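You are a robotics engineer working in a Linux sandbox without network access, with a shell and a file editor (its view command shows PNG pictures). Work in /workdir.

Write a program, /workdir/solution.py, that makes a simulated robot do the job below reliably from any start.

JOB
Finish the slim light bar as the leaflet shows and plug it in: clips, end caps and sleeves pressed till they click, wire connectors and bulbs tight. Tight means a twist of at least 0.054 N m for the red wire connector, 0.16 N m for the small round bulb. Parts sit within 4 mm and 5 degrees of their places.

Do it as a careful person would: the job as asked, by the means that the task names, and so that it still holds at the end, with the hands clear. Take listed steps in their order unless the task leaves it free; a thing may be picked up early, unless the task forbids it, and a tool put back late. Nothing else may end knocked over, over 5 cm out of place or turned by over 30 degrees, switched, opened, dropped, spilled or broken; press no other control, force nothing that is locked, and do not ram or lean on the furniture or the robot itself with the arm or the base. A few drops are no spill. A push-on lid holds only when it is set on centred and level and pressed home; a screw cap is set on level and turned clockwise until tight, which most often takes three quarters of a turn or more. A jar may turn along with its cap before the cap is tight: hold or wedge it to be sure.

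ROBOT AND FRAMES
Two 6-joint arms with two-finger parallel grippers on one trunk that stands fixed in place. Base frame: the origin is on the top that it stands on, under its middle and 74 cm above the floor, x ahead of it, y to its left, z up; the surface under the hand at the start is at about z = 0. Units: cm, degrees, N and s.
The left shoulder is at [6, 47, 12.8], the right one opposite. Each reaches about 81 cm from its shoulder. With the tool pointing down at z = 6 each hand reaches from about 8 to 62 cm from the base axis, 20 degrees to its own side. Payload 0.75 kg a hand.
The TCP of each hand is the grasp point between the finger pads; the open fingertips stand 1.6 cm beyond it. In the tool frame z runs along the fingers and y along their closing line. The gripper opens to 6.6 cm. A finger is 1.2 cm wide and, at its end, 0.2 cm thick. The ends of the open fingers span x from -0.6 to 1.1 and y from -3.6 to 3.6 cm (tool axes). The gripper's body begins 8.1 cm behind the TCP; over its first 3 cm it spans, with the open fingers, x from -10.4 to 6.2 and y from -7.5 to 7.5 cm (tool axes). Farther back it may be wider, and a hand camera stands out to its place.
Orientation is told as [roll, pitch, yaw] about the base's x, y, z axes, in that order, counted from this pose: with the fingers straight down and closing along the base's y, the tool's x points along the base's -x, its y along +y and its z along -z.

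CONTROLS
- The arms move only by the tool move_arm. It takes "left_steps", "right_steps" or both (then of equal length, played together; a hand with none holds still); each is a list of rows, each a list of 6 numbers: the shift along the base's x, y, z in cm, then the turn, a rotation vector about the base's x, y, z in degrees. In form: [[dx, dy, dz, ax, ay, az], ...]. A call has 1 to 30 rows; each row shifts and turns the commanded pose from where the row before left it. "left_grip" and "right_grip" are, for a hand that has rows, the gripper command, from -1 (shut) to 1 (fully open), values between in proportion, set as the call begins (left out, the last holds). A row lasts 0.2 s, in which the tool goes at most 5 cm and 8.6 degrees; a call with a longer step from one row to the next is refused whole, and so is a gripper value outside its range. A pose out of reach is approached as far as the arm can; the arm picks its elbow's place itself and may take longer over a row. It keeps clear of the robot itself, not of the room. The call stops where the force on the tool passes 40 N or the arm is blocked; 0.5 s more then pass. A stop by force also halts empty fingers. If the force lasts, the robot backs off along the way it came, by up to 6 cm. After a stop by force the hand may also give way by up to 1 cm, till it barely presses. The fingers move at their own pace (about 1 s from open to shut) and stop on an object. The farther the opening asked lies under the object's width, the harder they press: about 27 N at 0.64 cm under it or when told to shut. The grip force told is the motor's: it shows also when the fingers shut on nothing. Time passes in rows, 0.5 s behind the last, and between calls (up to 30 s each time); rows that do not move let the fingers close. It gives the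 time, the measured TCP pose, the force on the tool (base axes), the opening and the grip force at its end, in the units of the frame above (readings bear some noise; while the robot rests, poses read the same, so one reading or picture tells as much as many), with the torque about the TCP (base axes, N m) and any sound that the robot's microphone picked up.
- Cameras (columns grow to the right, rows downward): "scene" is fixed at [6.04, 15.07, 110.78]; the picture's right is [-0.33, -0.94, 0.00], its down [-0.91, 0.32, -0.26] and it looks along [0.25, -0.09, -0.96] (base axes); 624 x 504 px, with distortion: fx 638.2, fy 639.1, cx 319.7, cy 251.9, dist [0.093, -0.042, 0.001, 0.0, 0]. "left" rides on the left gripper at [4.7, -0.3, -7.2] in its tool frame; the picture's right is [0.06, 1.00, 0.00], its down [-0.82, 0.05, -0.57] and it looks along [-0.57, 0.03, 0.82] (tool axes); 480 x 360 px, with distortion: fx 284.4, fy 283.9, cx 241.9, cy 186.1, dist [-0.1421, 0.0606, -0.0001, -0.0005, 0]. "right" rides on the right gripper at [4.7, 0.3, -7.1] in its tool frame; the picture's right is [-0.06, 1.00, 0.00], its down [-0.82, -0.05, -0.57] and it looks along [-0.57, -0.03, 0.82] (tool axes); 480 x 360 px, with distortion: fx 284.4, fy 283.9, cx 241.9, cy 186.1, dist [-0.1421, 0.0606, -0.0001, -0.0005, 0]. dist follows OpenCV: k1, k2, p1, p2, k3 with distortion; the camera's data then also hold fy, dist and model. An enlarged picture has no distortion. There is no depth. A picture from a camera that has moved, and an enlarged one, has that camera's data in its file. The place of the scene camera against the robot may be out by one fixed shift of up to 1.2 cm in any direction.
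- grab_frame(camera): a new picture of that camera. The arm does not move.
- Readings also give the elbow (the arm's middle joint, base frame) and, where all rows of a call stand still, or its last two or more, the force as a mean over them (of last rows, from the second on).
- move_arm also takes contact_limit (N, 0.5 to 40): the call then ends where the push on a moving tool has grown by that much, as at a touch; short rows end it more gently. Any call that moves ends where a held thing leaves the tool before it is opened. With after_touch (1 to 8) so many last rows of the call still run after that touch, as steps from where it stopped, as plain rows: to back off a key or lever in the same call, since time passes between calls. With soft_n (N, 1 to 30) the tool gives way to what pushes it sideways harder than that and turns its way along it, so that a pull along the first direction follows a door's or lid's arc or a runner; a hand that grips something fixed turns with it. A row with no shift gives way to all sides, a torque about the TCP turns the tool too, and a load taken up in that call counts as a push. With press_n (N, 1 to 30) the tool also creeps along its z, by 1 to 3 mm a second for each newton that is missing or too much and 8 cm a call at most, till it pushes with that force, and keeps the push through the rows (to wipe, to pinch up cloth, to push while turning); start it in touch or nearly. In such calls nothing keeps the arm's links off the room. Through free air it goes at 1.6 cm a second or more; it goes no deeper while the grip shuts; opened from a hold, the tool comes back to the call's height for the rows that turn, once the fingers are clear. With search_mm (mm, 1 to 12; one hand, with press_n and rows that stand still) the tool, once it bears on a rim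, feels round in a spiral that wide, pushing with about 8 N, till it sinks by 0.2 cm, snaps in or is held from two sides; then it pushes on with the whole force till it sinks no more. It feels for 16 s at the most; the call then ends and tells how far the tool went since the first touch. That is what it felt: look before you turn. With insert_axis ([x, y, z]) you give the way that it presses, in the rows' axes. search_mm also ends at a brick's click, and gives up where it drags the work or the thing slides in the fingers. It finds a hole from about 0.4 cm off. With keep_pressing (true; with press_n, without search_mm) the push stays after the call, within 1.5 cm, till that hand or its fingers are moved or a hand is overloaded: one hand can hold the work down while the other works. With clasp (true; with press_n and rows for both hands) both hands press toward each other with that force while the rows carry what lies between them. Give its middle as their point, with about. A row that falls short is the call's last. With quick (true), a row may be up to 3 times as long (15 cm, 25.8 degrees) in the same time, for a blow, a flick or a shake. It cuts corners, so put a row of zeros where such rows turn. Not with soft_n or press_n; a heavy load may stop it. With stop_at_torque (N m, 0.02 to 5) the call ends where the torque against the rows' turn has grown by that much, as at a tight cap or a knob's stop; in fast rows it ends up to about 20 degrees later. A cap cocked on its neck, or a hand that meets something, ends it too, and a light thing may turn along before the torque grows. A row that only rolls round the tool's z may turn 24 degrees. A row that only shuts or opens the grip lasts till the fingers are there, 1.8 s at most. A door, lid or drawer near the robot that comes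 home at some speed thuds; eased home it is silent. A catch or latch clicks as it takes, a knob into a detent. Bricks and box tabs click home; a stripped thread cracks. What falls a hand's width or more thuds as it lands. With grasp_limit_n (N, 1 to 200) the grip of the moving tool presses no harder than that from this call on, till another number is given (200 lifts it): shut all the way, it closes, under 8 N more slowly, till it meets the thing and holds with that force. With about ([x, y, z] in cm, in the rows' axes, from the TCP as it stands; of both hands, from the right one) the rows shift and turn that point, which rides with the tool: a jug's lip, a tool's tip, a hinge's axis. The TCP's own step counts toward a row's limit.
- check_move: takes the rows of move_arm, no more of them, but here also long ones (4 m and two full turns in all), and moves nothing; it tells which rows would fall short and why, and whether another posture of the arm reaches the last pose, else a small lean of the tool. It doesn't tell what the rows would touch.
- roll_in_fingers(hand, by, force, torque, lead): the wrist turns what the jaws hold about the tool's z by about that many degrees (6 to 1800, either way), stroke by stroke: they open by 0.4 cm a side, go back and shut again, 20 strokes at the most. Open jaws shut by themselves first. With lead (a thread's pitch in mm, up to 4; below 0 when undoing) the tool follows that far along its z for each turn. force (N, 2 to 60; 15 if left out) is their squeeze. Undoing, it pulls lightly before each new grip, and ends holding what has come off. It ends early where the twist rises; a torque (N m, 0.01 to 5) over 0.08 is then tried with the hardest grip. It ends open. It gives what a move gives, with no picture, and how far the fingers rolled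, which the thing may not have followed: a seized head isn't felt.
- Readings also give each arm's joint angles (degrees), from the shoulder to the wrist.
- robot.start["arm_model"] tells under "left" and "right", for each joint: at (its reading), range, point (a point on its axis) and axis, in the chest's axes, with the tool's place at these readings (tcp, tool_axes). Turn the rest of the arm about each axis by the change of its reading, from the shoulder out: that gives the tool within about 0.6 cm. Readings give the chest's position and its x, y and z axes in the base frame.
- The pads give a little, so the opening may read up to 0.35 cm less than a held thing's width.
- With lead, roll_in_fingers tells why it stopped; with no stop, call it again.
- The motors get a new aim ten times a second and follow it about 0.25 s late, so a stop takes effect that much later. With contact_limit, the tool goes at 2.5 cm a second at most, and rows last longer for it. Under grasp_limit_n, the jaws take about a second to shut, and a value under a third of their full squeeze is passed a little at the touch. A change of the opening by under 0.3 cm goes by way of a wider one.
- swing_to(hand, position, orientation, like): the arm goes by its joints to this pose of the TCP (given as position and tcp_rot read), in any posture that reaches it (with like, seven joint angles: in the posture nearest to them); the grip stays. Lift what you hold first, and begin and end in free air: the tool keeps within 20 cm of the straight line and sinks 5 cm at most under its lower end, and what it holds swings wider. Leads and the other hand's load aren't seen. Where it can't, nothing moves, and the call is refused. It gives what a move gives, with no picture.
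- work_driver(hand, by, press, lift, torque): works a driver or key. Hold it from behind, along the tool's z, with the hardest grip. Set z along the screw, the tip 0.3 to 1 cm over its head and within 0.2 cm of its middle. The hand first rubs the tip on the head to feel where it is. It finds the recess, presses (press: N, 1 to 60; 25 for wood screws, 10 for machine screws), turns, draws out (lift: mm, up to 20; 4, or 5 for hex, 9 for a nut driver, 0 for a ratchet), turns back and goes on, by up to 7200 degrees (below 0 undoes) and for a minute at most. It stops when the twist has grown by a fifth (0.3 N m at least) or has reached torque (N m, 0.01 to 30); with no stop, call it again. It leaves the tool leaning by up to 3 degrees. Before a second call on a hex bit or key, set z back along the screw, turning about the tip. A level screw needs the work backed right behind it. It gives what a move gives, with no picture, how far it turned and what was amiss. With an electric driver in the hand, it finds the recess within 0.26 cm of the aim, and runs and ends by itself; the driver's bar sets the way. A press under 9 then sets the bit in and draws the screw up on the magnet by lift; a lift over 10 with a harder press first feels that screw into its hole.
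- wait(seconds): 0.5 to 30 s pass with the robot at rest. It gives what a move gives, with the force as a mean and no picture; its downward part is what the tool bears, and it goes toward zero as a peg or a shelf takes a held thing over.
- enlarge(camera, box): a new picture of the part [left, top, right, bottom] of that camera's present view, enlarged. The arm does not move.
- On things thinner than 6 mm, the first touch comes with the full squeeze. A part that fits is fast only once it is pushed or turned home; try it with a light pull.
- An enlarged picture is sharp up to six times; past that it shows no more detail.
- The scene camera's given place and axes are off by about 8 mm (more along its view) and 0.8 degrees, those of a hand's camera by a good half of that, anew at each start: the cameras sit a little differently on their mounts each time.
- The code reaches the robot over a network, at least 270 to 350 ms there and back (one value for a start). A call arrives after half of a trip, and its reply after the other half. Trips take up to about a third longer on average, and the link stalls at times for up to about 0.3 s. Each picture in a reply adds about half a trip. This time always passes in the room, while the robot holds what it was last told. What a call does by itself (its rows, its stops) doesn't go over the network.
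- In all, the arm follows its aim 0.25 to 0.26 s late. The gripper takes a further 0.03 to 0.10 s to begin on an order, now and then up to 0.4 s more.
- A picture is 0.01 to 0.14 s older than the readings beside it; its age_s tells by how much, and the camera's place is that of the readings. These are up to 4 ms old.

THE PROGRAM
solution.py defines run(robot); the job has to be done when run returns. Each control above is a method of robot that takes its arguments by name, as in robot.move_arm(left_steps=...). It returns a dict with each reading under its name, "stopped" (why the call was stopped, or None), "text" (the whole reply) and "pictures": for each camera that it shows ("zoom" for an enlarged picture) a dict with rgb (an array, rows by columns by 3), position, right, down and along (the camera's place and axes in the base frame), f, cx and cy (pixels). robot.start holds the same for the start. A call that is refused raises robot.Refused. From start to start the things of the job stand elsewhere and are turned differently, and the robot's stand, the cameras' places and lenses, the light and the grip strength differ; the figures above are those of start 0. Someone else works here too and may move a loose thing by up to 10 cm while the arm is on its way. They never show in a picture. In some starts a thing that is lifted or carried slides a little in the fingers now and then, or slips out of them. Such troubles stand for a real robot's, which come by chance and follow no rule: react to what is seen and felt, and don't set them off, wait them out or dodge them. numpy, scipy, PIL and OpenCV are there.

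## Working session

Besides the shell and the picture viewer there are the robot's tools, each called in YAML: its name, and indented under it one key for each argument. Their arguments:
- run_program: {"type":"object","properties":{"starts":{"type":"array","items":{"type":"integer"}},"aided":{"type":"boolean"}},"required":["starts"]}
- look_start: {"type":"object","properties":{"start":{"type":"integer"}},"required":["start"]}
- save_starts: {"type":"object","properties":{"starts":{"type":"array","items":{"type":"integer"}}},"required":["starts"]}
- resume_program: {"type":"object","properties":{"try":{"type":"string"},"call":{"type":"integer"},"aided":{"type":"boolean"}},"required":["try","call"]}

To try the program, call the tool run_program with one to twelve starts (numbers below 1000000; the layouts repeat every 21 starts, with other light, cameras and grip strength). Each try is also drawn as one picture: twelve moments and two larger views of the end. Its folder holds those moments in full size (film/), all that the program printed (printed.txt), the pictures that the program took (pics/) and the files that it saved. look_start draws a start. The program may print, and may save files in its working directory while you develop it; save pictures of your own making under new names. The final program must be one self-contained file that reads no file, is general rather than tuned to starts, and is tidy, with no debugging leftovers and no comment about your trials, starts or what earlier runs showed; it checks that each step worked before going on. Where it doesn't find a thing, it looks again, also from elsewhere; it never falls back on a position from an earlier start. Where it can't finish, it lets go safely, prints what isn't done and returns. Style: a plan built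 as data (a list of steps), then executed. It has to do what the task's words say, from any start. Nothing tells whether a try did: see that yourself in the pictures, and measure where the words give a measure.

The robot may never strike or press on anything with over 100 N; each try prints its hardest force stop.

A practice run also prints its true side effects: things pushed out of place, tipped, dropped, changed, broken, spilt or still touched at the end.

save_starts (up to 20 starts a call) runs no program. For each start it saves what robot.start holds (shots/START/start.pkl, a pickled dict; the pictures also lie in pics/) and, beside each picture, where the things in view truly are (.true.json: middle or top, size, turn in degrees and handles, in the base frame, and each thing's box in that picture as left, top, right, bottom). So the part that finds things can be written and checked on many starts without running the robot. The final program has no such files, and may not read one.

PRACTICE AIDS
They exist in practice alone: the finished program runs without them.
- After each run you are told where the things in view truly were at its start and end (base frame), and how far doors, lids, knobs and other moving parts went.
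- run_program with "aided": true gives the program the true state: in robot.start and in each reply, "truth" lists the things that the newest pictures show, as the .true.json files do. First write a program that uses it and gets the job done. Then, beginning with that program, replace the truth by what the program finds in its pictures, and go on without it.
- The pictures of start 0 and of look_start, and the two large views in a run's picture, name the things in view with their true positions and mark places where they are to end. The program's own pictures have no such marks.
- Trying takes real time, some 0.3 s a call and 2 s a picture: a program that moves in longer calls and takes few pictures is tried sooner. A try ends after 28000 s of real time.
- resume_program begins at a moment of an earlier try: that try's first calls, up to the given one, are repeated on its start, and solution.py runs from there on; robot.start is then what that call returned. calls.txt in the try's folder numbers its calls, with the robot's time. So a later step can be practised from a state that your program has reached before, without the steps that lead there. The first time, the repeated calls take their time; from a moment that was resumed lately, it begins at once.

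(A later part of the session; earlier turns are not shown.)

```bash
cd /workdir/dev; cat 45_kinds.py 55_bar.py 60_table.py 65_grasp.py devrun.py
```

```text
@dataclass(eq=False)
class Kind:
    """A kind of part. Its frame lies in the middle of its foot, with z up when it is fitted."""
    name: str
    count: int
    solids: list
    colour: str
    turns: int  # how many of its turns about z look alike; 0 if it is round
    rests: list  # the turns in which it may lie on the table, the usual one first
    grips: list  # (turn of the hand from closing along y, point of touch, width there, the touch's z in the tool's frame)

    def __post_init__(self):
        self.model = placed(self.solids)
        self.points = np.vstack([solid.skin for solid in self.solids])
        bodies = [solid for solid in self.solids if isinstance(solid, Solid)]
        self.middle = np.average([body.centre for body in bodies], 0, [body.hull.volume for body in bodies]) * Z
        self.radius = np.linalg.norm(self.points - self.middle, axis=1).max()

    def resting(self, x, y, ground, yaw=0, rest=0):
        rotation = turn_z(yaw) @ turn(self.rests[rest])
        lowest = ((self.points - self.middle) @ rotation[2]).min()
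        return pose((x, y, ground - lowest), rotation) @ pose(-self.middle)


UPRIGHT, FLAT, ON_END, ACROSS = (0, 0, 0), (90, 0, 0), (0, 90, 0), (0, 0, 90)
CLIP = Kind("clip", 2, [box(span(0, 1.19), span(0, 0.69), (0.63, 1.9)),
                        *(box((0.41 * side, 1.16 * side), span(0, 0.66), (0, 0.63)) for side in (-1, 1))],
            "yellow", 2, [UPRIGHT, FLAT, ON_END], [(ACROSS, 1.35 * Z, 2.4, 0.95), (UPRIGHT, 1.35 * Z, 1.4, 0.95)])
CONNECTOR = Kind("connector", 2, [Round(0, 0, (0, 0.8), 0.67, 0.66, rims=(True, False)),
                                  Round(0, 0, (0.8, 2.4), 0.66, 0.425, rims=(False, True))],
                 "red", 0, [UPRIGHT, (95, 0, 0)], [(UPRIGHT, 0.9 * Z, 1.3, 0.9)])
CAP = Kind("end cap", 2, [box(span(0, 2.89), span(0, 0.79), (1.5, 3.6)), box(span(0, 0.5), span(0, 0.79), (0.73, 1.5)),
                          *(box((0.5 * side, 2.89 * side), span(0, 0.79), (0, 1.5)) for side in (-1, 1))],
           "grey", 2, [UPRIGHT, FLAT],
           [(UPRIGHT, 2.4 * Z, 1.6, 0.3), (ACROSS, 2.4 * Z, 5.8, 0.3), (FLAT, (1.1, 0, 1.8), 3.6, 0.9)])
COVER = Kind("cover", 1, [box(span(0, 2.9), span(0, 23.19), (0, 3.6)), *(Mark([(0, y, 3.601)], 1.88, 2) for y in SOCKETS)],
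             "brass", 2, [UPRIGHT], [(ACROSS, 2.3 * Z, 5.8, 0.3)])
SLEEVE = Kind("sleeve", 4, [Tube(0, 0, (0, 2.19), 2.475)], "yellow", 0, [UPRIGHT], [(UPRIGHT, 1.3 * Z, 4.95, 0.7)])
BULB = Kind("bulb", 4, [Ball((0, 0, 5.31), 2.58), Round(0, 0, (0.24, 2.14), 1.255, rims=(True, False)),
                        Round(0, 0, (2.14, 3.4), 1.21, 1.74), Round(0, 0, (0, 0.24), 0.5, weight=0)],
            "grey", 0, [UPRIGHT, (78, 0, 0)], [(UPRIGHT, 5.31 * Z, 5.16, 0.3)])
PLUG = Kind("plug", 1, [box(span(0, 0.75), span(0, 1.21), (1.6, 1.78)), box(span(0, 0.64), span(0, 1.12), (1.78, 3.38)),
                        box(span(0, 0.54), span(0, 0.8), (3.38, 4.92)),
                        *(box(span(0, 0.29), span(y, 0.07), (0, 1.6)) for y in (-0.637, 0.637))],
            "grey", 2, [ON_END], [(UPRIGHT, 2.65 * Z, 2.24, 1.0)])
KINDS = (COVER, BULB, SLEEVE, PLUG, CAP, CLIP, CONNECTOR)  # the big ones hide the small ones, so they are sought first

# The leaflet leans back from its lower edge, on a stand.
LEAFLET = placed([Solid([(x + d, y, z) for d in (0, 0.1) for y in (-21, 21) for x, z in ((0, 0.1), (14.7, 25.8))])])
LEAFLET_ROOM = [box((x, 26), span(0, 21.2), (0, min(1.76 * (x + 1.5), 26)), 0) for x in np.arange(0, 15, 1.5)]


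# ---------------------------------------------------------------- finding the bar

def from_above(picture, image, grid, height):
    """The image as it lies on a surface over this grid of (x, y), and where the picture shows that surface."""
    points = carry(inverse(picture.camera), np.dstack([grid, np.broadcast_to(height, grid.shape[:2])]))
    pixels = picture.project(points)
    return sampled(image, pixels), picture.shows(points) & (sampled(picture.clear(), pixels) > 0.5)


def surface_tints(pictures):
    """The chroma of the wood and of the board in the pictures of one camera."""
    grid = np.dstack(np.meshgrid(np.arange(-28.0, 17), np.arange(-44.0, 45), indexing="ij"))
    on_board = np.all((grid > BOARD[0].corners.min(0)[:2]) & (grid < BOARD[0].corners.max(0)[:2]), -1)
    views = [from_above(picture, picture.chroma(), grid, BOARD_TOP * on_board) for picture in pictures]
    return [np.median(np.vstack([chroma[seen & where] for chroma, seen in views]), 0)
            for where in (~on_board, on_board & (grid[..., 0] > 4))]


def rough_bar(pictures):
    """The bar's frame in the robot's base: where its board covers the most blue."""
    xs, ys = np.arange(0.0, 75), np.arange(-65.0, 65)
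    total, count = 0, 0
    for picture in pictures:
        blue = (picture.smooth[..., 2] - picture.smooth[..., 0]) / (picture.smooth.sum(2) + 30)
        blue, seen = from_above(picture, blue, np.dstack(np.meshgrid(xs, ys, indexing="ij")), BOARD_TOP)
        total, count = total + blue * seen, count + seen
    blue = total / np.maximum(count, 1)
    low, high = np.percentile(blue[count > 0], (25, 92))
    blue = np.clip((blue - low) / (high - low) - 0.4, -0.4, 0.6) * (count > 0)
    grid = np.dstack(np.meshgrid(np.arange(-30.0, 31), np.arange(-50.0, 51), indexing="ij"))
    best = []
    for yaw in range(-10, 11):
        own = grid @ turn_z(yaw)[:2, :2]
        inside = np.all((own > BOARD[0].corners.min(0)[:2]) & (own < BOARD[0].corners.max(0)[:2]), -1)
        score = cv2.filter2D(blue, -1, inside / inside.sum(), borderType=cv2.BORDER_CONSTANT)
        i, j = np.unravel_index(score.argmax(), score.shape)
        best.append((score[i, j] - 0.0005 * yaw ** 2, xs[i], ys[j], yaw))
    _, x, y, yaw = max(best)
    return pose((x, y, 0), turn_z(yaw))


# ---------------------------------------------------------------- what stands on the table

@dataclass(eq=False)
class Part:
    kind: Kind
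    frame: np.ndarray
    trust: float  # how well its last picture bore it out, from 0 to 1
    state: str = "loose"  # or "held", "fitted", "lost"

    @property
    def middle(self):
        return carry(self.frame, self.kind.middle)

    @property
    def model(self):
        return moved(self.kind.model, self.frame)


def disc(radius):
    return cv2.getStructuringElement(cv2.MORPH_ELLIPSE, (2 * round(radius) + 1,) * 2)


class Relief:
    """The height of things on the table, and the same widened by some margins."""
    CELL, CORNER, SHAPE = 0.2, np.array([-60, -80]), (600, 800)

    def __init__(self, model):
        self.maps = {0: np.zeros(self.SHAPE, np.float32)}
        bodies = [carry(frame, solid.corners) for solid, frame in model if isinstance(solid, Solid)]
        for corners in sorted(bodies, key=lambda corners: corners[:, 2].max()):
            cells = ((corners[:, 1::-1] - self.CORNER[::-1]) / self.CELL).round().astype(np.int32)
            cv2.fillConvexPoly(self.maps[0], cv2.convexHull(cells), float(corners[:, 2].max()))

    def height(self, points, margin=0):
        if margin not in self.maps:
            self.maps[margin] = cv2.dilate(self.maps[0], disc(margin / self.CELL))
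        cells = np.clip(((points[..., :2] - self.CORNER) / self.CELL).round().astype(int), 0, np.subtract(self.SHAPE, 1))
        return self.maps[margin][cells[..., 0], cells[..., 1]]

    def headroom(self, points, margin=0):
        return float((points[..., 2] - self.height(points, margin)).min())


class Table:
    """All that is known to stand on the table, in the bar's frame."""
    CELL = 0.4

    def __init__(self, base, shoulders):
        self.base = base  # the robot's base
        feet = [Round(x, y, z, radius, weight=0) for x, y, _ in shoulders for z, radius in (((0, 2.5), 11.5), ((0, 16), 8.5))]
        self.robot = placed(feet + [Round(0, 0, (0, 8), 6, weight=0), Round(0, 0, (0, 90), 3, weight=0)], base)
        self.leaflet = []
        self.parts = []
        self.floors = Relief(placed([BOARD[0], FRAME[0]]))
        xs, ys = np.arange(-4, 76, self.CELL), np.arange(-62, 62, self.CELL)
        self.grid = np.dstack(np.meshgrid(xs, ys, indexing="ij")) + base[:2, 3]
        self.ground = self.floors.height(self.grid)
        self.clutter = np.zeros(self.ground.shape, bool)

    def of(self, kind, state):
        return [part for part in self.parts if part.kind is kind and part.state == state]

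    def missing(self, kind):
        return kind.count - sum(part.kind is kind for part in self.parts)

    def things(self, without=()):
        """A model of everything but the bar and its board."""
        parts = [part for part in self.parts if part.state != "held" and part not in without]
        return self.robot + self.leaflet + [item for part in parts for item in part.model]

    def model(self, without=()):
        return placed(BOARD + FRAME + CHANNEL) + self.things(without)

    def find_leaflet(self, pictures):
        sights = [(picture, picture.camera) for picture in pictures]
        fits = [fit_model(sights, LEAFLET, pose((19, y, 0)), np.diag([1.2, 2.5, 0.01, 0.01, 0.3, 2]), count=1)
                for y in range(-16, 17, 8)]
        self.leaflet = placed(LEAFLET_ROOM, max(fits, key=lambda fit: fit.quality).frame)

    def vote(self, pictures, colour, level, others=()):
        """For each cell of the table, how far the pictures agree on this colour at this height over it."""
        total, weight = 0, 0.25
        for picture in pictures:
            free = ~picture.covered(others, inverse(picture.camera), 1)
            found, seen = from_above(picture, np.dstack([picture.colour(colour), free]), self.grid, self.ground + level)
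            near = seen * found[..., 1] * 15 / np.linalg.norm(self.grid - picture.camera[:2, 3], axis=2).clip(15)
            total, weight = total + near * found[..., 0], weight + near
        return np.float32(total / weight)

    def find_clutter(self, pictures):
        """Big patches that are not bare table: a cloth, the floor beyond the edge."""
        covered = np.uint8((self.vote(pictures, "bare", 0) < 0.2) & (self.ground == 0))
        self.clutter = cv2.dilate(cv2.erode(covered, disc(4.5 / self.CELL)), disc(5.5 / self.CELL)) > 0

    def likely_spots(self, kind, pictures, others, count):
        """Where the pictures agree on a patch of the part's colour and size, as (x, y, yaw)."""
        share = self.vote(pictures, kind.colour, carry(kind.resting(0, 0, 0), kind.middle)[2], others) * ~self.clutter
        half = np.array({COVER: (2.9, 23.2), BULB: (2.3, 2.3), SLEEVE: (2.9, 2.9), CAP: (1.6, 1.6)}.get(kind, (0.8, 0.8)))
        reach = np.arange(-round((half.max() + 3) / self.CELL), round((half.max() + 3) / self.CELL) + 1) * self.CELL
        around = np.dstack(np.meshgrid(reach, reach, indexing="ij"))
        yaws = np.arange(-90, 90, 3) if kind is COVER else [0]
        scores = []
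        for yaw in yaws:
            outside = ((np.abs(around @ turn_z(yaw)[:2, :2]) - half).max(2) if kind is COVER
                       else np.linalg.norm(around, axis=2) - half[0])
            inner = (outside <= 0) & (outside > (-1.1 if kind is SLEEVE else -9))
            rim = (outside > 1) & (outside < 2.5) | (outside < -1.7) & (kind is SLEEVE)
            scores.append(cv2.filter2D(share, -1, inner / inner.sum() - rim / rim.sum(), borderType=cv2.BORDER_CONSTANT))
        score, yaw = np.max(scores, 0), np.take(yaws, np.argmax(scores, 0))
        spots = []
        while len(spots) < count and score.max() > 0.05:
            best = np.unravel_index(score.argmax(), score.shape)
            spots.append((*self.grid[best], yaw[best]))
            score[np.linalg.norm(self.grid - self.grid[best], axis=2) < half[0] + 1.6] = 0
        return spots

    def leeway(self, kind, frame, shift, spin):
        """A basis for how a part may lie off this resting pose: more if it lies across an edge."""
        points = carry(frame, kind.points)
        foot = points[points[:, 2] < points[:, 2].min() + 1]
        step = self.floors.height(foot, 0.4).max() > self.floors.height(foot).min()
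        lying = kind.turns == 0 and frame[2, 2] < 0.7
        tilt = 9 if step else 5 if lying else 0.6
        tilts = (min(tilt, 1.5), tilt) if kind is COVER else (tilt, tilt)
        spread = np.diag([shift, shift, 0.3 if step else 0.07, *tilts, spin if kind.turns or lying else 0.01])
        return adjoint(inverse(frame) @ pose(carry(frame, kind.middle))) @ spread

    def judge(self, kind, pictures, others, guess, shift=0.4, spin=8):
        """Fits a part near the guess. Gives it with how far it is to be believed."""
        place = carry(guess, kind.middle)
        others = [(solid, frame) for solid, frame in others
                  if length(carry(frame, solid.centre) - place) < (solid.radius or 0) + kind.radius + 12]
        fit = fit_model([(picture, picture.camera) for picture in pictures], kind.model, guess,
                        self.leeway(kind, guess, shift, spin), others, count=1)
        inside, spill, area = 0, 0, 5
        for picture in pictures:
            in_camera = inverse(picture.camera)
            free = (picture.clear() > 0) & ~picture.covered(others, in_camera, 1)
            around = round(1.5 * picture.focus[0] / length(picture.camera[:3, 3] - place))
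            own, near, far = (picture.covered(kind.model, in_camera @ fit.frame, margin) & free for margin in (0, 2, around))
            colour = picture.colour(kind.colour)
            inside, spill, area = inside + colour[own].sum(), spill + colour[far & ~near].sum(), area + own.sum()
        match = min(inside / area / (0.3 if kind is SLEEVE else 0.6), 1) ** 0.5 * (1 - min(0.7 * spill / area, 0.5))
        return Part(kind, fit.frame, fit.quality * match * fit.support / (fit.support + 3) - 0.003 * fit.strain ** 2)

    def identify(self, kind, pictures, others, spot):
        """The best fit of a part near this spot, over all its ways to lie."""
        place = np.array([*spot[:2], float(self.floors.height(np.array(spot[:2])))])
        pictures = sorted((p for p in pictures if p.sees(place + kind.middle, others) or kind is COVER),
                          key=lambda p: length(p.camera[:3, 3] - place))[:6 if kind is COVER else 3]
        parts = []
        for rest, rotation in enumerate(kind.rests):
            upright = turn(rotation)[2, 2] ** 2 > 0.9
            yaws = [spot[2]] if kind is COVER else [0] if upright and not kind.turns else range(0, 180 if upright else 360, 20)
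            guesses = [slide(pictures, kind, kind.resting(*place, yaw, rest)) for yaw in yaws]
            for _, guess in sorted(guesses, key=lambda item: -item[0])[:2 if upright else 3]:
                parts.append(self.judge(kind, pictures, others, guess, spin=2 if kind is COVER else 8))
                parts[-1].trust -= 0.02 if rest else 0
        self.last_all = parts
        return max(parts, key=lambda part: part.trust)

    def find(self, kind, pictures):
        """Adds the parts of this kind that are not known yet, as far as the pictures show them."""
        wanted = self.missing(kind)
        others, found = self.model()[1:], []
        for spot in self.likely_spots(kind, pictures, others, wanted + 4):
            if sum(part.trust > 0.55 for part in found) < wanted:
                part = self.identify(kind, pictures, others, spot)
                if all(length(part.middle - other.middle) > min(kind.radius, 3) for other in found):
                    found.append(part)
        found.sort(key=lambda part: -part.trust)
        self.last = found
        self.parts += [part for part in found[:wanted] if part.trust > 0.4]


def slide(pictures, kind, guess):
    """Slides a part over the table to where its outline best meets the edges: the score and that pose."""
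    steps = np.linspace(-1, 1, 11) * np.clip(0.6 * kind.radius, 0.8, 2.5)
    shifts = np.array(list(product(steps, steps)))
    score = np.zeros(len(shifts))
    for picture in pictures:
        in_camera = inverse(picture.camera) @ guess
        outline = Outline(picture, kind.model, in_camera, spacing=3)
        if len(outline.points):
            pixels, normals, rates = outline.linearised(in_camera, np.r_[guess[:2, :3].T, np.zeros((3, 2))])
            blur = int(np.clip(0.7 * np.abs(rates).max() * (steps[1] - steps[0]), 1, 5))
            found = sampled(picture.directions(blur), pixels + np.einsum("nik,hk->hni", rates, shifts))
            doubled = np.c_[normals[:, 0] ** 2 - normals[:, 1] ** 2, 2 * normals.prod(1)]
            score += np.einsum("hnk,nk,n->h", found, doubled, outline.weights) / (outline.weights.sum() + 10)
    return score.max(), shifted(guess, (*shifts[score.argmax()], 0))


# ---------------------------------------------------------------- choosing grasps and ways

def backed(tool, distance):
    return tool @ pose((0, 0, -distance))


def within_reach(arm, tool, bend=30):
    """The pose, drawn toward the shoulder as far as the arm needs to reach it with its elbow bent."""
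    inward = unit((carry(arm.calibration.base(), arm.linkage.shoulder) - tool[:3, 3]) * (1, 1, 0))
    for _ in range(60):
        if arm.joints(tool)[2] > bend:
            break
        tool = shifted(tool, 0.5 * inward)
    return tool


@dataclass(eq=False)
class Grasp:
    frame: np.ndarray  # the tool's pose in the part's frame
    width: float
    cost: float = 0

    @property
    def opening(self):
        return round(min(self.width + 1.2, Arm.OPEN), 1)


@lru_cache
def grasps(kind):
    """All ways to hold a part, the best first: leaning about the closing line, and less deep near the table."""
    found = []
    for rank, (way, touch, width, depth) in enumerate(kind.grips):
        for lean, back in product(range(-120, 121, 5), np.linspace(0, 1.35 - depth, 4)):
            frame = pose(touch, turn(way) @ turn_y(lean) @ DOWN) @ pose((-PAD_X, 0, -depth - back))
            found.append(Grasp(frame, width, 0.5 * rank + abs(lean) / 8 + 3 * back))
    return sorted(found, key=lambda grasp: grasp.cost)


def spins(kind, frame):
    """The poses of a part that look like this one."""
    return [frame @ pose(rotation=turn_z(yaw)) for yaw in range(0, 360, 360 // (kind.turns or 24))]


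def effort(arm, relief, tool, gap, rise):
    """How awkward a pose is for the hand, which must also be able to rise from it; inf if it won't do."""
    tilt, roll = angle_between(tool[:3, 2], -Z), abs(math.degrees(math.asin(tool[2, 1])))
    if tilt > 65 or roll > 30:
        return math.inf
    cost = (tilt / 40) ** 2 + (roll / 10) ** 2
    for pose_, weight in ((tool, 1), (shifted(tool, rise * Z), 0.3)):
        q = arm.joints(pose_)
        if not arm.linkage.allows(q, 3):
            return math.inf
        cost += weight * ((max(55 - q[2], 0) / 12) ** 2 + abs(q[5]) / 300 + max(q[2] - 150, 0) / 10)
    points = carry(tool, hand_points(gap))
    for margin, penalty in ((1.2, 0), (0.6, 0.5), (0.3, 2), (0, 8)):
        if relief.headroom(points, margin) > 0.1:
            return cost + penalty
    return math.inf


class Stop:
    """Poses that will all do for a part, with room for the hand to rise from them."""

    def __init__(self, relief, frames, rise=3):
        self.relief, self.frames, self.rise = relief, frames, rise
        self.known = {}

    def easiest(self, arm, grasp):
        """The pose that the hand holds most easily: (effort, pose)."""
        if (arm, grasp) not in self.known:
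            efforts = [effort(arm, self.relief, frame @ grasp.frame, grasp.opening, self.rise) for frame in self.frames]
            self.known[arm, grasp] = min(efforts), self.frames[np.argmin(efforts)]
        return self.known[arm, grasp]


@dataclass
class Carry:
    """One arm takes a part from one pose to another, and the carry after it takes it on from there."""
    cost: float  # of the whole way on
    arm: Arm = None
    grasp: Grasp = None
    start: np.ndarray = None
    end: np.ndarray = None
    after: "Carry" = None


def best_carry(arms, kind, start, onward, limit=60):
    """The cheapest way from a stop by one of the others, each given with the carry that leads on from it."""
    best = Carry(limit)
    for grasp, arm, (stop, after) in product(grasps(kind), arms, onward):
        cost = grasp.cost + (after.cost + 4 if after else 0)
        if cost < best.cost:
            taking, first = start.easiest(arm, grasp)
            if cost + taking < best.cost:
                giving, last = stop.easiest(arm, grasp)
                if cost + taking + giving < best.cost:
                    best = Carry(cost + taking + giving, arm, grasp, first, last, after)
    return best


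def eased(start, end, linkage):
    """Joint readings from one posture to another, gathering and losing speed gently."""
    distance = length(linkage.tool(end)[:3, 3] - linkage.tool(start)[:3, 3])
    count = int(max(np.abs(end - start).max() / 5.2, distance / 3)) + 2
    return [start + (end - start) * (0.5 - 0.5 * math.cos(math.pi * k / count)) for k in range(1, count + 1)]


def way_to(arm, relief, goal):
    """Joint readings that take the hand to the goal, rising as far as the things between need."""
    start, points, best = arm.tool, arm.points(), (-math.inf, None)
    low = min(start[2, 3], goal[2, 3])
    for height in [-math.inf, *np.arange(low + 2, low + 24, 2)]:
        a, b = (end if height <= end[2, 3] else within_reach(arm, shifted(end, (height - end[2, 3]) * Z))
                for end in (start, goal))
        middle = eased(arm.joints(a), arm.joints(b), arm.linkage)
        ends = [arm.line(a, 2.5) if a is not start else [], arm.line(goal, 2.5, b) if b is not goal else []]
        room = min([relief.headroom(carry(arm.calibration.tool(q), points), 2) - 1.5 for q in middle]
                   + [relief.headroom(carry(arm.calibration.tool(q), points), 0.3) + 0.5 for q in ends[0][1:] + ends[1]])
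        best = max(best, (room, ends[0] + middle + ends[1]), key=lambda item: item[0])
        if room > 0:
            break
    return best[1]


# ---- development harness
import pickle, time, os, copy, io, sys
np.set_printoptions(precision=2, suppress=True, linewidth=200)
DEV={}
def LOG(*a):
    r=DEV.get('robot')
    if not r: return print(*a)
    if 'f' not in DEV: DEV['f']=open('log.txt','w')
    print('%d %.0fs'%(r.n,r.t),*a,file=DEV['f'],flush=True)
def TRUTH(w,part,frame):
    r=DEV.get('robot')
    if not r or not r.truth: return ''
    if 'origin' not in DEV:
        p=[t for t in r.start['truth'] if 'plug' in t['name']]
        if not p: return ''
        DEV['origin']=np.array(p[0]['centre'][:2]+[0])+(12.2,31.4,0)
    tt=[t for t in r.truth if part.kind.name in t['name'] and 'centre' in t]
    if not tt: return 'no truth'
    c=carry(frame,(0,0,part.kind.points[:,2].max()/2))+DEV['origin']
    t=min(tt,key=lambda t:length(c-t['centre']))
    return 'true-est %s yaw %.1f/%.1f tilt %.1f/%.1f'%(t['centre']-c,t.get('yaw',0),heading(frame[:,0]),t.get('tilt',0),angle_between(frame[:3,2],Z))
class Logged:
    def __init__(s, robot):
        s._r=robot; s.start=robot.start; s.Refused=robot.Refused; s.n=0; s.t=0; s.truth=robot.start.get('truth'); DEV['robot']=s
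    def __getattr__(s, name):
        f=getattr(s._r,name)
        def call(**kw):
            r=f(**kw); s.n+=1; s.t=r.get('t',s.t)
            if 'truth' in r: s.truth=r['truth']
            if 'calls' not in DEV: DEV['calls']=open('calls.pkl','wb'); pickle.dump(('start',{},{k:v for k,v in s.start.items() if k not in('pictures','text')}),DEV['calls'])
            pickle.dump((name,kw,{k:v for k,v in r.items() if k not in('pictures','text')}),DEV['calls']); DEV['calls'].flush()
            odd={k:v for k,v in r.items() if not k.startswith(('left','right','chest')) and k not in('t','text','pictures','truth','taken') and v is not None}
            odd={k:v for k,v in odd.items() if not k.startswith(('stops so','stopped in'))}
            if odd: LOG('      >>',name,odd)
            return r
        return call
SHARED={k.name:k for k in KINDS}
class P(pickle.Pickler):
    def persistent_id(s,o):
        if isinstance(o,Kind): return o.name
        if isinstance(o,Logged): return 'robot'
        if isinstance(o,type) and o.__name__ in globals() and globals()[o.__name__] is o: return 'class '+o.__name__
class U(pickle.Unpickler):
    def persistent_load(s,i): return DEV.get('robot') if i=='robot' else globals()[i[6:]] if i.startswith('class ') else SHARED[i]
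def checkpoint(w,name):
    r=DEV['robot']
    with open('cp_%s.pkl'%name,'wb') as f: P(f).dump((w,r.n,DEV.get('origin')))
    LOG('checkpoint',name,'call',r.n)
def restore(path):
    w,n,o=U(open(path,'rb')).load(); r=DEV.get('robot')
    if o is not None: DEV['origin']=o
    if r:
        r.n=n
        for a in w.arms:
            if a.side+'_position' in r.start: a.take(r.start)
    return w
def PARTS(w):
    return ''.join('\n      %s %s %.2f %s'%(p.kind.name,p.middle,p.trust,TRUTH(w,p,p.frame)) for p in w.table.parts)
def SHOW(tag,pic,model,T,others=()):
    r=DEV.get('robot')
    if not r: return
    k=2 if tag=='bar' else 3; im=(255*(pic.rgb/255)**0.75).astype(np.uint8); im=cv2.resize(im,None,fx=k,fy=k,interpolation=cv2.INTER_CUBIC)
    o=Outline(pic,model,T,others,spacing=3); px=pic.project(carry(T,o.points))
    for u,v in px: cv2.circle(im,(int(((u+.5)*k-.5)*16),int(((v+.5)*k-.5)*16)),14,(0,255,0),-1,cv2.LINE_AA,4)
    if len(px):
        c=(px.min(0)+px.max(0))/2*k; h=max((px.max(0)-px.min(0)).max()*k/2+50,150); a=np.maximum(c-(h*1.33,h),0).astype(int); b=(c+(h*1.33,h)).astype(int); im=im[a[1]:b[1],a[0]:b[0]]
    os.makedirs('ov',exist_ok=True); cv2.imwrite('ov/%03d_%s.jpg'%(r.n,tag),im[...,::-1],[1,92])
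def say(r):
    return ' | '.join(l for l in r['text'].split('\n') if not l.startswith(('left_','right_','chest','t:','left joints','right joints')))
def near(name,y):
    return min([x for x in DEV['robot'].truth if name in x['name'] and 'centre' in x] or [dict(centre=[0,0,0],yaw=0)],key=lambda x:length(np.subtract(x['centre'][:2],(DEV['origin'][0],DEV['origin'][1]+y))))
def ROUTE(c):
    if not c.arm: return 'INF'
    out=[]; tot=c.cost
    while c:
        g=c.grasp.frame; out.append('%s%d%s'%(c.arm.side[0].upper(),angle_between(g[:3,2],-Z)+.5,'' if abs(g[2,0])<.01 else 'u' if g[2,0]>0 else 'd')); c=c.after
    return '%s(%.0f)'%('+'.join(out),tot)
```

```bash
cd /workdir/dev; cat 40_models.py 20_solids.py 30_fit.py
```

```text
# ---------------------------------------------------------------- the kit and the fingers

# The bar's frame lies on the table under the channel's middle; y runs along it, away from the outlet.
BOARD_TOP, PLINTH_TOP, PLATE_TOP, SEAT_TOP, SOCKET_TOP, OUTLET_TOP = 0.92, 2.09, 2.33, 2.77, 7.9, 5.08
SOCKETS = (17.25, 5.75, -5.75, -17.25)
SEATS = (0.0, -21.21)
WIRES = (11.5, -11.5)
ENDS = (24.15, -24.15)
OUTLET = np.array([0.4, -31.82, OUTLET_TOP])
RINGS = (2.2, 10.5, 18.8, 27.1)


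def span(middle, half):
    return middle - half, middle + half


BOARD = [box((-14.46, 15.45), (-39.96, 35.92), (0, BOARD_TOP)),
         *(Round(9.99, y, (BOARD_TOP, 2.29), 1.89) for y in RINGS),
         *(Mark([(9.99, y, 2.29)], 1.36) for y in RINGS)]
FRAME = [box(span(0, 3.38), (-35, 26.18), (BOARD_TOP, PLINTH_TOP)),
         box(span(OUTLET[0], 2.66), span(OUTLET[1], 2.66), (PLINTH_TOP, OUTLET_TOP)),
         rectangle(span(OUTLET[0], 1.8), span(OUTLET[1], 1.8), OUTLET_TOP, 2),
         Mark([OUTLET - 1.085 * X], 0.22, 2),
         *(rectangle(span(OUTLET[0], 0.385), span(OUTLET[1] + y, 0.115), OUTLET_TOP, 2) for y in (-0.635, 0.635)),
         *(Round(0, y, (PLATE_TOP, SOCKET_TOP), 1.685, weight=2) for y in SOCKETS),
         *(Mark([(0, y, SOCKET_TOP)], 1.48, 2) for y in SOCKETS)]
CHANNEL = [rectangle(span(0, 2.53), span(0, 24.98), PLATE_TOP, 0.5),
           *(box(span(x, 0.05), span(0, 23.05), (PLATE_TOP, 3.05), 0) for x in (-2.53, 2.53)),
           *(Round(x, y, (PLATE_TOP, 3.32), 0.295) for x in (-1.7, 1.7) for y in ENDS),
           *(box(span(x, 0.125), span(y, 1.03), (PLATE_TOP, SEAT_TOP)) for x in (-1.362, 1.362) for y in SEATS),
           *(box(span(x, 0.36), span(y + d, 0.133), (PLATE_TOP, SEAT_TOP))
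             for x in (-0.875, 0.875) for y in SEATS for d in (-0.896, 0.896))]

# A finger in the tool's frame, with the gripper shut.
FINGER = np.array([(0.84, 0, 1.55), (0.84, 0.15, 1.55), (-0.15, 0, 1.55), (-0.15, 0.15, 1.55),
                   (1.95, 0.56, -4.1), (1.95, 2.71, -4.1), (-2.2, 0.56, -4.1), (-2.2, 2.71, -4.1)])
PAD_X = 0.3  # the pads' middle lies so far toward the camera
FINGERS = {side: Solid(FINGER * (1, side, 1)) for side in (-1, 1)}
KNUCKLES = {side: box((-3, 2.75), (0.56 * side, 3.6 * side), (-6.5, -4.1), 0) for side in (-1, 1)}


def fingers(gap):
    return [(part[side], pose((0, side * gap / 2, 0))) for side in (-1, 1) for part in (FINGERS, KNUCKLES)]


def finger_outline(gap):
    """The fingers' edges that stand against the background in the hand's camera."""
    lines = [FINGER[[1, 5]], FINGER[[0, 2, 6]]]
    return placed([Mark((line + (0, gap / 2, 0)) * (1, side, 1)) for line in lines for side in (-1, 1)])


BODY = np.vstack([solid.skin for solid in (box((-3.6, 3.6), (-7.5, 7.5), (-11.1, -8.1)),
                                           box((-10.4, 6.2), (-3.2, 3.2), (-13, -8.1)),
                                           box((-4, 4), (-4, 4), (-23, -11)))])


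@lru_cache(maxsize=50)
def hand_points(gap):
    return np.vstack([BODY] + [carry(frame, solid.skin) for solid, frame in fingers(gap)])


# ---------------------------------------------------------------- solid models

def line_points(a, b, step):
    count = int(np.clip(length(b - a) / step, 2, 400))
    share = (np.arange(count)[:, None] + 0.5) / count
    return a + share * (b - a), np.tile(unit(b - a), (count, 1))


def circle_points(centre, u, v, radius, step):
    count = int(np.clip(2 * math.pi * radius / step, 8, 300))
    angle = np.arange(count)[:, None] * 2 * math.pi / count
    return centre + radius * (np.cos(angle) * u + np.sin(angle) * v), np.cos(angle) * v - np.sin(angle) * u


class Solid:
    """A convex body. It hides what lies behind it and shows edges, each with the weight given."""

    def __init__(self, corners, weight=1.0):
        self.corners = np.asarray(corners, float)
        self.weight = weight
        self.hull = ConvexHull(self.corners)
        self.planes = np.unique(self.hull.equations.round(6), axis=0)
        self.centre = self.corners.mean(0)
        self.radius = np.linalg.norm(self.corners - self.centre, axis=1).max()
        sides = {tuple(sorted(pair)) for face in self.hull.simplices for pair in zip(face, np.roll(face, 1))}
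        self.skin = np.vstack([self.corners] + [line_points(*self.corners[list(pair)], 0.6)[0] for pair in sides
                                                if len(self.corners) <= 12])

    def hides(self, points, eye, margin=-0.015):
        rays = eye - points
        near = np.linalg.norm(np.cross(self.centre - points, unit(rays)), axis=1) < self.radius + max(margin, 0)
        depth = points[near] @ self.planes[:, :3].T + self.planes[:, 3] - margin
        rate = rays[near] @ self.planes[:, :3].T
        share = -depth / np.where(np.abs(rate) < 1e-9, 1e-9, rate)
        enter = np.where(rate < 0, share, 0).max(1, initial=0)
        leave = np.where(rate >= 0, share, 1).min(1, initial=1)
        near[near] = enter < leave
        return near

    def edges(self, eye, step):
        """Yields points, tangents and whether they lie on the body's outline as seen from the eye."""
        faces = self.hull.equations
        front = faces[:, :3] @ eye + faces[:, 3] > 0
        for i, neighbours in enumerate(self.hull.neighbors):
            for k, j in enumerate(neighbours):
                if j > i and (front[i] or front[j]) and faces[i, :3] @ faces[j, :3] < 0.95:
                    a, b = self.corners[np.delete(self.hull.simplices[i], k)]
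                    yield *line_points(a, b, step), front[i] != front[j]


def box(x, y, z, weight=1.0):
    return Solid(list(product(x, y, z)), weight)


class Round(Solid):
    """A cylinder or cone that stands along z."""

    def __init__(self, x, y, z, radius, top_radius=None, weight=1.0, rims=(True, True)):
        self.ends = np.array([[x, y, z[0]], [x, y, z[1]]], float)
        self.radii = (radius, top_radius or radius)
        self.rims = rims
        ring = np.array([turn(Z * a)[:, 0] for a in range(0, 360, 15)])
        super().__init__(np.vstack([e + r * ring for e, r in zip(self.ends, self.radii)]), weight)

    def edges(self, eye, step):
        height = self.ends[1, 2] - self.ends[0, 2]
        slope = (self.radii[0] - self.radii[1]) / height
        offset = eye - self.ends[0]
        limit = self.radii[0] - slope * offset[2]
        for end, radius, shown, side in zip(self.ends, self.radii, self.rims, (-1, 1)):
            if shown:
                points, tangents = circle_points(end, X, Y, radius, step)
                wall = unit(points - end) @ offset > limit
                face = side * (eye - end)[2] > 0
                yield points[wall != face], tangents[wall != face], True
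                yield points[wall & face], tangents[wall & face], False
        if abs(limit) < length(offset[:2]):
            spread = math.degrees(math.acos(limit / length(offset[:2])))
            for side in (-spread, spread):
                out = turn(Z * (heading(offset) + side))[:, 0]
                yield *line_points(self.ends[0] + self.radii[0] * out, self.ends[1] + self.radii[1] * out, step), True


class Tube(Round):
    """A thin ring: one can look into it from either end."""

    def hides(self, points, eye, margin=-0.015):
        rays, end = eye - points, self.ends[int(eye[2] > self.centre[2])]
        through = points + rays * ((end[2] - points[:, 2]) / np.where(rays[:, 2] == 0, 1e-9, rays[:, 2]))[:, None]
        return super().hides(points, eye, margin) & (np.linalg.norm(through - end, axis=1) > self.radii[0] - 0.1)


class Ball(Solid):
    def __init__(self, centre, radius, weight=1.0):
        grid = [turn(Z * a) @ turn(Y * b)[:, 2] for a in range(0, 360, 30) for b in range(0, 181, 30)]
        super().__init__(np.asarray(centre) + radius * np.array(grid), weight)
        self.centre, self.radius = np.asarray(centre, float), radius

    def edges(self, eye, step):
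        way = unit(eye - self.centre)
        sine = self.radius / length(eye - self.centre)
        u = unit(np.cross(way, (0.3, 0.8, 0.1)))
        yield *circle_points(self.centre + way * self.radius * sine, u, np.cross(way, u),
                             self.radius * math.sqrt(1 - sine ** 2), step), True


class Mark:
    """A line on a surface, such as the rim of a hole: a level circle, or a chain of corners."""

    def __init__(self, corners, radius=None, weight=1.0):
        self.corners, self.radius, self.weight = np.array(corners, float), radius, weight
        self.centre, self.skin = self.corners.mean(0), np.zeros((0, 3))

    def hides(self, points, eye, margin=0):
        return np.zeros(len(points), bool)

    def edges(self, eye, step):
        if self.radius:
            yield *circle_points(self.centre, X, Y, self.radius, step), False
        for a, b in zip(self.corners, self.corners[1:]):
            yield *line_points(a, b, step), False


def rectangle(x, y, z, weight=1.0):
    return Mark([(x[i], y[j], z) for i, j in ((0, 0), (0, 1), (1, 1), (1, 0), (0, 0))], weight=weight)


def placed(solids, frame=None):
    """A model: a list of solids, each with the pose of the frame that it is told in."""
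    return [(solid, np.eye(4) if frame is None else frame) for solid in solids]


def moved(model, frame):
    return [(solid, frame @ own) for solid, own in model]


def hidden(model, points, eye, margin=-0.015):
    result = np.zeros(len(points), bool)
    for solid, frame in model:
        back = inverse(frame)
        result |= solid.hides(carry(back, points), carry(back, eye), margin)
    return result


# ---------------------------------------------------------------- pictures and edge fitting

class Picture:
    """A camera picture. Points are told in the camera's axes: right, down, along."""

    def __init__(self, data):
        self.rgb = np.asarray(data["rgb"], np.float32)
        self.size = np.array(self.rgb.shape[1::-1])
        self.focus = np.array([data["f"], data.get("fy", data["f"])])
        self.centre = np.array([data["cx"], data["cy"]]) - 0.5
        self.dist = np.array(data.get("dist", np.zeros(5)), float)
        axes = np.column_stack([data["right"], data["down"], data["along"]])
        self.told = pose(data["position"], Rotation.from_matrix(axes).as_matrix())
        self.smooth = cv2.GaussianBlur(self.rgb, (0, 0), 0.7)
        self.screens = []  # a model of what stands before this camera: fingers, a held part
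        self.camera = self.told  # its pose in the frame that it is used in
        self.tints = None  # the chroma of the table's wood and of the board, as this camera sees them
        self.fields = {}

    def project(self, points):
        x, y = np.moveaxis(points[..., :2] / np.maximum(points[..., 2:], 0.5), -1, 0)
        k1, k2, p1, p2, k3 = self.dist
        r2 = np.minimum(x * x + y * y, 2.0)
        gain = 1 + r2 * (k1 + r2 * (k2 + r2 * k3))
        bent = np.stack([x * gain + 2 * p1 * x * y + p2 * (r2 + 2 * x * x),
                         y * gain + 2 * p2 * x * y + p1 * (r2 + 2 * y * y)], -1)
        return bent * self.focus + self.centre

    def rays(self, pixels):
        flat = (np.asarray(pixels, float).reshape(-1, 1, 2) - self.centre) / self.focus
        flat = cv2.undistortPoints(flat, np.eye(3), self.dist).reshape(-1, 2)
        return np.c_[flat, np.ones(len(flat))]

    def shows(self, points, border=3):
        pixels = self.project(points)
        return (points[..., 2] > 1) & np.all((pixels > border) & (pixels < self.size - 1 - border), -1)

    def covered(self, model, in_camera, margin=0):
        """The pixels that the solids of a model cover."""
        mask = np.zeros(self.size[::-1], np.uint8)
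        for solid, frame in model:
            points = carry(in_camera @ frame, solid.skin)
            points = points[(points[:, 2] > 0.5) & (np.linalg.norm(points[:, :2], axis=1) < 1.41 * points[:, 2])]
            if len(points):
                cv2.fillConvexPoly(mask, cv2.convexHull(self.project(points).round().astype(np.int32)), 1)
        return cv2.dilate(mask, np.ones((2 * margin + 1,) * 2)) > 0

    def clear(self):
        """1 where nothing stands right before the camera."""
        if self.fields.get("screens") is not self.screens:
            self.fields.update(screens=self.screens, clear=1 - np.float32(self.covered(self.screens, np.eye(4), 5)))
        return self.fields["clear"]

    def sees(self, point, others=()):
        own = carry(inverse(self.camera), [point])
        return bool(self.shows(own, 8)[0] and not hidden(self.screens, own, np.zeros(3), 0.1)[0]
                    and not hidden(others, np.array([point]), self.camera[:3, 3])[0])

    def chroma(self):
        level = np.log(self.smooth + 4)
        return level[..., [0, 2]] - level[..., [1]]

    def colour(self, name):
        """How surely each pixel has this colour, judged against those of the bare wood and board."""
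        if name not in self.fields:
            wood, board = self.tints
            red, blue = np.moveaxis((self.chroma() - wood) * 0.4 / length(board - wood), -1, 0)
            yellow = np.minimum(-0.72 * red - 0.69 * blue - 0.05, 0.2 - red) / 0.04
            measure = {"red": np.minimum(red - 0.2, blue + 0.4 * red + 0.05) / 0.08,
                       "yellow": yellow,
                       "brass": np.maximum(yellow, (self.smooth[..., 1] - 244) / 6),
                       "bare": (0.09 - np.minimum(np.hypot(red, blue), np.hypot(red + 0.28, blue - 0.29))) / 0.04,
                       "grey": (0.085 - np.hypot(red + 0.135, blue - 0.205)) / 0.04}[name]
            self.fields[name] = np.clip(measure + 0.5, 0, 1).astype(np.float32)
        return self.fields[name]

    def directions(self, blur):
        """Edge directions as doubled angles, so that texture cancels out when they are blurred."""
        if 0 not in self.fields:
            gx, gy = (cv2.Sobel(self.smooth, cv2.CV_32F, *d) / 8 for d in ((1, 0), (0, 1)))
            level = cv2.GaussianBlur(self.rgb.mean(2), (0, 0), 2) + 25
            power = (gx * gx + gy * gy).sum(2) + (0.045 * level) ** 2
            self.fields[0] = np.dstack([(gx * gx - gy * gy).sum(2), 2 * (gx * gy).sum(2)]) / power[..., None]
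        if blur not in self.fields:
            self.fields[blur] = cv2.GaussianBlur(self.fields[0], (0, 0), blur) * math.hypot(1, blur / 1.5)
        return self.fields[blur]


def sampled(image, pixels):
    return cv2.remap(image, pixels.astype(np.float32), None, cv2.INTER_LINEAR, borderMode=cv2.BORDER_REPLICATE)


class Outline:
    """The edges of a model that one picture shows, as points with tangents in the model's frame."""

    def __init__(self, picture, model, in_camera, others=(), spacing=4, border=3):
        self.picture = picture
        eye = inverse(in_camera)[:3, 3]
        rows = [np.zeros((0, 12))]
        for solid, frame in model:
            if solid.weight > 0:
                own_eye = carry(inverse(frame), eye)
                reach = np.clip(length(own_eye - solid.centre), 4, abs(own_eye[2]) + 10)
                for points, tangents, outer in solid.edges(own_eye, spacing * reach / picture.focus[0]):
                    points = carry(frame, points)
                    rows.append(np.c_[points, tangents @ frame[:3, :3].T, points - carry(frame, solid.centre),
                                      np.tile([outer, solid.weight, len(rows)], (len(points), 1))])
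        rows = np.vstack(rows)
        rows = rows[picture.shows(carry(in_camera, rows[:, :3]), border)]
        rows = rows[~hidden(picture.screens, carry(in_camera, rows[:, :3]), np.zeros(3), 0.05)]
        rows = rows[~hidden(model, rows[:, :3], eye)]
        rows = rows[~hidden(others, rows[:, :3], eye)]
        self.points, self.tangents, self.outward = rows[:, :3], rows[:, 3:6], rows[:, 6:9]
        self.outer = rows[:, 9] > 0
        self.edge = rows[:, 11].astype(int)
        self.weights = rows[:, 10] / np.sqrt(1 + np.bincount(self.edge)[self.edge] / 25)

    def linearised(self, in_camera, basis):
        """Pixels, outward edge normals, and how the pixels move with each column of the basis."""
        def at(points):
            return self.picture.project(carry(in_camera, points))
        pixels = at(self.points)
        normals = unit(at(self.points + 0.01 * self.tangents) - pixels) @ np.array([[0, 1], [-1, 0]])
        normals *= np.where(((at(self.points + 0.01 * unit(self.outward)) - pixels) * normals).sum(1) < 0, -1, 1)[:, None]
        rates = [(at(self.points + 1e-3 * (b[:3] + np.cross(np.radians(b[3:]), self.points))) - pixels) * 1e3
                 for b in basis.T]
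        return pixels, normals, np.stack(rates, -1)

    def nearest_edges(self, pixels, normals, reach, colour=None):
        """For each point, the distance along its normal to the likeliest edge, and that edge's strength."""
        steps = np.arange(-2.5 * reach - 2, 2.5 * reach + 2.1, 0.5)
        line = pixels[:, None] + steps[None, :, None] * normals[:, None]
        side = normals[:, None, ::-1] * (1.2, -1.2)
        profile = sum(sampled(self.picture.smooth, line + k * side) for k in (-1, 0, 1)) / 3
        slope = np.linalg.norm(profile[:, 2:] - profile[:, :-2], axis=2)
        before, here, after = slope[:, :-2], slope[:, 1:-1], slope[:, 2:]
        place = steps[2:-2] + 0.25 * (after - before) / np.maximum(2 * here - before - after, 1e-3)
        strength = here ** 2 / (here ** 2 + (0.045 * (profile[:, 2:-2].mean(2) + 25)) ** 2)
        strength *= (here >= before) & (here > after)
        if colour is not None:
            mask = self.picture.colour(colour)
            inside, outside = (sampled(mask, line[:, 2:-2] + k * normals[:, None]) for k in (-2.5, 2.5))
            strength *= np.where(self.outer[:, None], 0.15 + 0.85 * inside * (1 - 0.7 * outside), 0.3 + 0.7 * inside)
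        best = (strength * np.exp(-0.5 * np.minimum(np.abs(place / reach), 9) ** 2)).argmax(1)
        rows = np.arange(len(pixels))
        return np.clip(place[rows, best], steps[0], steps[-1]), strength[rows, best]


@dataclass
class Fit:
    frame: np.ndarray  # the model's pose
    quality: float  # the share of its edges that were found
    support: float  # the same as a weighted count
    information: np.ndarray  # what the edges tell of a small motion in the model's frame
    strain: float = 0.0  # how far it lies from the guess, in standard deviations


def refine(sights, model, guess, basis, start, reaches, others=(), colour=None):
    """Pulls the model onto the nearest edges. The pose is guess @ motion(basis @ x), x about 1 in size."""
    x = np.array(start, float)
    for index, reach in enumerate(reaches):
        frame = guess @ motion(basis @ x)
        if index % 3 == 0:
            around = moved(others, inverse(frame))
            outlines = [Outline(picture, model, inverse(camera) @ frame, around) for picture, camera in sights]
        parts = []
        for outline, (_, camera) in zip(outlines, sights):
            if len(outline.points):
                pixels, normals, rates = outline.linearised(inverse(camera) @ frame, np.eye(6))
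                offsets, strengths = outline.nearest_edges(pixels, normals, reach, colour)
                parts.append(np.c_[np.einsum("ni,nik->nk", normals, rates), offsets, strengths, outline.weights])
        if not parts:
            return Fit(guess, 0, 0, np.zeros((6, 6)))
        parts = np.vstack(parts)
        slopes, offsets, strengths, weights = parts[:, :6], parts[:, 6], parts[:, 7], parts[:, 8]
        rates, step = slopes @ basis, np.zeros(len(x))
        for _ in range(4):
            trust = 0.5 * weights * strengths / (1 + ((offsets - rates @ step) / (0.8 * reach)) ** 2) ** 2
            normal = rates.T @ (rates * trust[:, None]) + np.eye(len(x))
            step = np.linalg.solve(normal, rates.T @ (trust * offsets) - x)
        x += step
    support = float(weights @ (strengths * np.exp(-0.5 * (offsets - rates @ step) ** 2)))
    return Fit(guess @ motion(basis @ x), support / weights.sum(), support, slopes.T @ (slopes * trust[:, None]),
               length(x))


def search(sights, model, guess, basis, others=(), count=3):
    """Tries many poses against blurred edges, ever finer, and gives the best few that differ."""
    random = np.random.default_rng(0)
    views = []
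    for picture, camera in sights:
        outline = Outline(picture, model, inverse(camera) @ guess, moved(others, inverse(guess)), border=-10)
        if len(outline.points):
            pick = random.choice(len(outline.points), 250, p=outline.weights / outline.weights.sum())
            pixels, normals, rates = (a[pick] for a in outline.linearised(inverse(camera) @ guess, basis))
            doubled = np.c_[normals[:, 0] ** 2 - normals[:, 1] ** 2, 2 * normals.prod(1)]
            views.append((picture, pixels, rates, doubled))
    if not views:
        return []
    rates = np.vstack([view[2].reshape(-1, basis.shape[1]) for view in views])
    power, axes = np.linalg.eigh(rates.T @ rates / len(rates))
    spread = np.sqrt(np.maximum(power, 1e-9))  # pixels for each unit of x, along these axes
    xs = random.normal(size=(4000, len(power))) * 1.2
    blur = float(np.clip(round(spread.max() / 4), 2, 6))
    while True:
        score = -0.002 * (xs ** 2).sum(1)
        for picture, pixels, rates, doubled in views:
            spots = pixels + (xs @ rates.reshape(-1, len(power)).T).reshape(len(xs), -1, 2)
            score += np.einsum("hnk,nk->h", sampled(picture.directions(blur), spots), doubled) / len(pixels)
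        best = []
        for x in xs[np.argsort(-score)[:300]]:
            if len(best) < 25 and all(length((x - b) @ axes * spread) > 0.7 * blur for b in best):
                best.append(x)
        if blur < 1.5:
            return best[:count]
        noise = random.normal(size=(len(best), 1500 // len(best), len(power))) * np.minimum(0.6 * blur / spread, 0.6)
        noise[:, 0] = 0
        xs = (np.array(best)[:, None] + noise @ axes.T).reshape(-1, len(power))
        blur = round(blur * 0.7, 1)


def fit_model(sights, model, guess, basis, others=(), colour=None, count=3):
    """Finds the model near the guess. Each sight is a picture with its camera's pose."""
    starts = [np.zeros(basis.shape[1])] + (search(sights, model, guess, basis, others, count) if count else [])
    fits = [refine(sights, model, guess, basis, x, (3, 2.5, 2, 1.5, 1.2, 1), others, colour) for x in starts]
    best = max(fits, key=lambda fit: fit.quality - 0.002 * fit.strain ** 2)
    x = np.linalg.lstsq(basis, six_of(inverse(guess) @ best.frame), rcond=None)[0]
    return refine(sights, model, guess, basis, x, (1.5, 1, 1), others, colour)
```

```bash
cd /workdir/dev; cat t21.py | head -30; ls ../runs | tr '\n' ' '; grep -n -E "grip |twist" ../runs/033_start0/log.txt | head -80
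```

```text
exec(open('dv.py').read())
def calls(run):
    f=open(f'../runs/{run}/calls.pkl','rb'); L=[]
    try:
        while 1: L.append(pickle.load(f))
    except EOFError: return L
if __name__=='__main__':
  for run in('033_start0','033_start2'):
    L=calls(run); st=L[0][2]
    for i,(n,kw,r) in enumerate(L):
        if n=='wait':
            side='left' if any('left_steps' in l[1] for l in L[i-1:i]) else 'right'
            K=Linkage(st['arm_model'][side],np.array(st['chest position'])); T=read_pose(r,side); q=K.joints(T); p=L[i-1][2]
            print(i,side,'%.0f'%q[5],np.array(r[side+'_ft_torque']),'%.3f'%(-np.array(r[side+'_ft_torque'])@T[:3,2]),'before %.3f'%(-np.array(p[side+'_ft_torque'])@T[:3,2]),np.array(r[side+'_force']))
    print([k for k in r]); print([k for k in L[131][2]])
002_start0 003_start0 004_start0 005_start12 005_start15 005_start16 005_start2 005_start6 005_start8 006_start0 006_start17 006_start3 006_start4 007_start0 007_start1 008_start0 009_start0 009_start16 009_start6 009_start9 010_start1 010_start11 010_start15 010_start16 010_start19 010_start5 010_start6 010_start9 011_start0 012_start0 013_start0 014_start0 015_start0 016_start0 017_start0 018_start0 019_start0 020_start0 021_start0 022_start0 023_start0 024_start0 025_start0 026_start0 027_start0 028_start0 029_start0 030_start0 031_start0 032_start0 033_start0 033_start2 203:130 330s grip 1.23 16.0 0.034 [-0.   -0.04 -0.08] true-est [0. 0. 0.] yaw 37.0/-75.0 tilt 0.0/0.0
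204:132 335s    twist 33 0.023 1.23 [-0.02 -0.   -0.13]
205:134 340s    twist 65 -0.021 1.23 [-0.    0.04 -0.18]
206:136 344s    twist 98 -0.039 1.23 [-0.    0.06 -0.19]
207:138 349s    twist 131 0.012 1.23 [-0.03  0.06 -0.21]
208:140 354s    twist 163 0.011 1.23 [-0.01  0.06 -0.23]
209:142 358s    twist 196 0.046 1.23 [-0.    0.06 -0.25]
210:144 363s    twist 229 0.046 1.23 [ 0.01  0.05 -0.26]
212:150 380s grip 1.24 17.2 0.031 [-0.06 -0.05  0.02] true-est [ 0.   0.  -0.1] yaw 171.0/-75.0 tilt 0.0/0.0
213:152 385s    twist 261 -0.04 1.24 [-0.1  -0.01 -0.01]
214:154 390s    twist 294 -0.065 1.24 [-0.12  0.03 -0.01]
215:156 395s    twist 327 0.035 1.24 [-0.08  0.08 -0.03]
216:158 400s    twist 360 -0.034 1.24 [-0.04  0.12 -0.05]
217:160 405s    twist 392 0.024 1.24 [ 0.03  0.12 -0.08]
218:162 409s    twist 425 0.051 1.24 [ 0.07  0.09 -0.11]
219:164 414s    twist 458 0.052 1.24 [ 0.1   0.04 -0.1 ]
221:170 431s grip 1.26 16.3 0.007 [-0.    0.03  0.01] true-est [ 0.   0.  -0.2] yaw -59.0/-75.0 tilt 0.0/0.0
222:172 436s    twist 491 -0.018 1.24 [-0.03  0.   -0.03]
223:174 441s    twist 523 0.034 1.24 [-0.03  0.01 -0.08]
224:176 445s    twist 556 0.017 1.24 [-0.01  0.03 -0.09]
225:178 450s    twist 589 0.058 1.24 [ 0.01  0.04 -0.11]
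226:180 455s    twist 622 0.048 1.24 [ 0.03  0.02 -0.12]
227:182 460s    twist 654 0.068 1.24 [ 0.05  0.01 -0.14]
228:184 464s    twist 686 -0.012 1.24 [ 0.06 -0.01 -0.17]
230:190 482s grip 1.23 16.0 -0.022 [-0.03 -0.08  0.04] true-est [ 0.   0.  -0.3] yaw 81.0/-75.0 tilt 0.0/0.0
231:192 486s    twist 719 0.047 1.23 [-0.06 -0.04 -0.  ]
232:194 491s    twist 751 0.14 1.24 [-0.07 -0.01 -0.04]
351:266 634s grip 1.28 16.5 0.012 [-0.03 -0.03 -0.  ] true-est [0.  0.  0.1] yaw -127.0/75.0 tilt 0.0/0.0
352:268 639s    twist 32 -0.033 1.27 [-0.03  0.01 -0.06]
353:270 644s    twist 65 0.035 1.27 [-0.01  0.01 -0.1 ]
354:272 648s    twist 98 0.088 1.27 [-0.01  0.01 -0.13]
```

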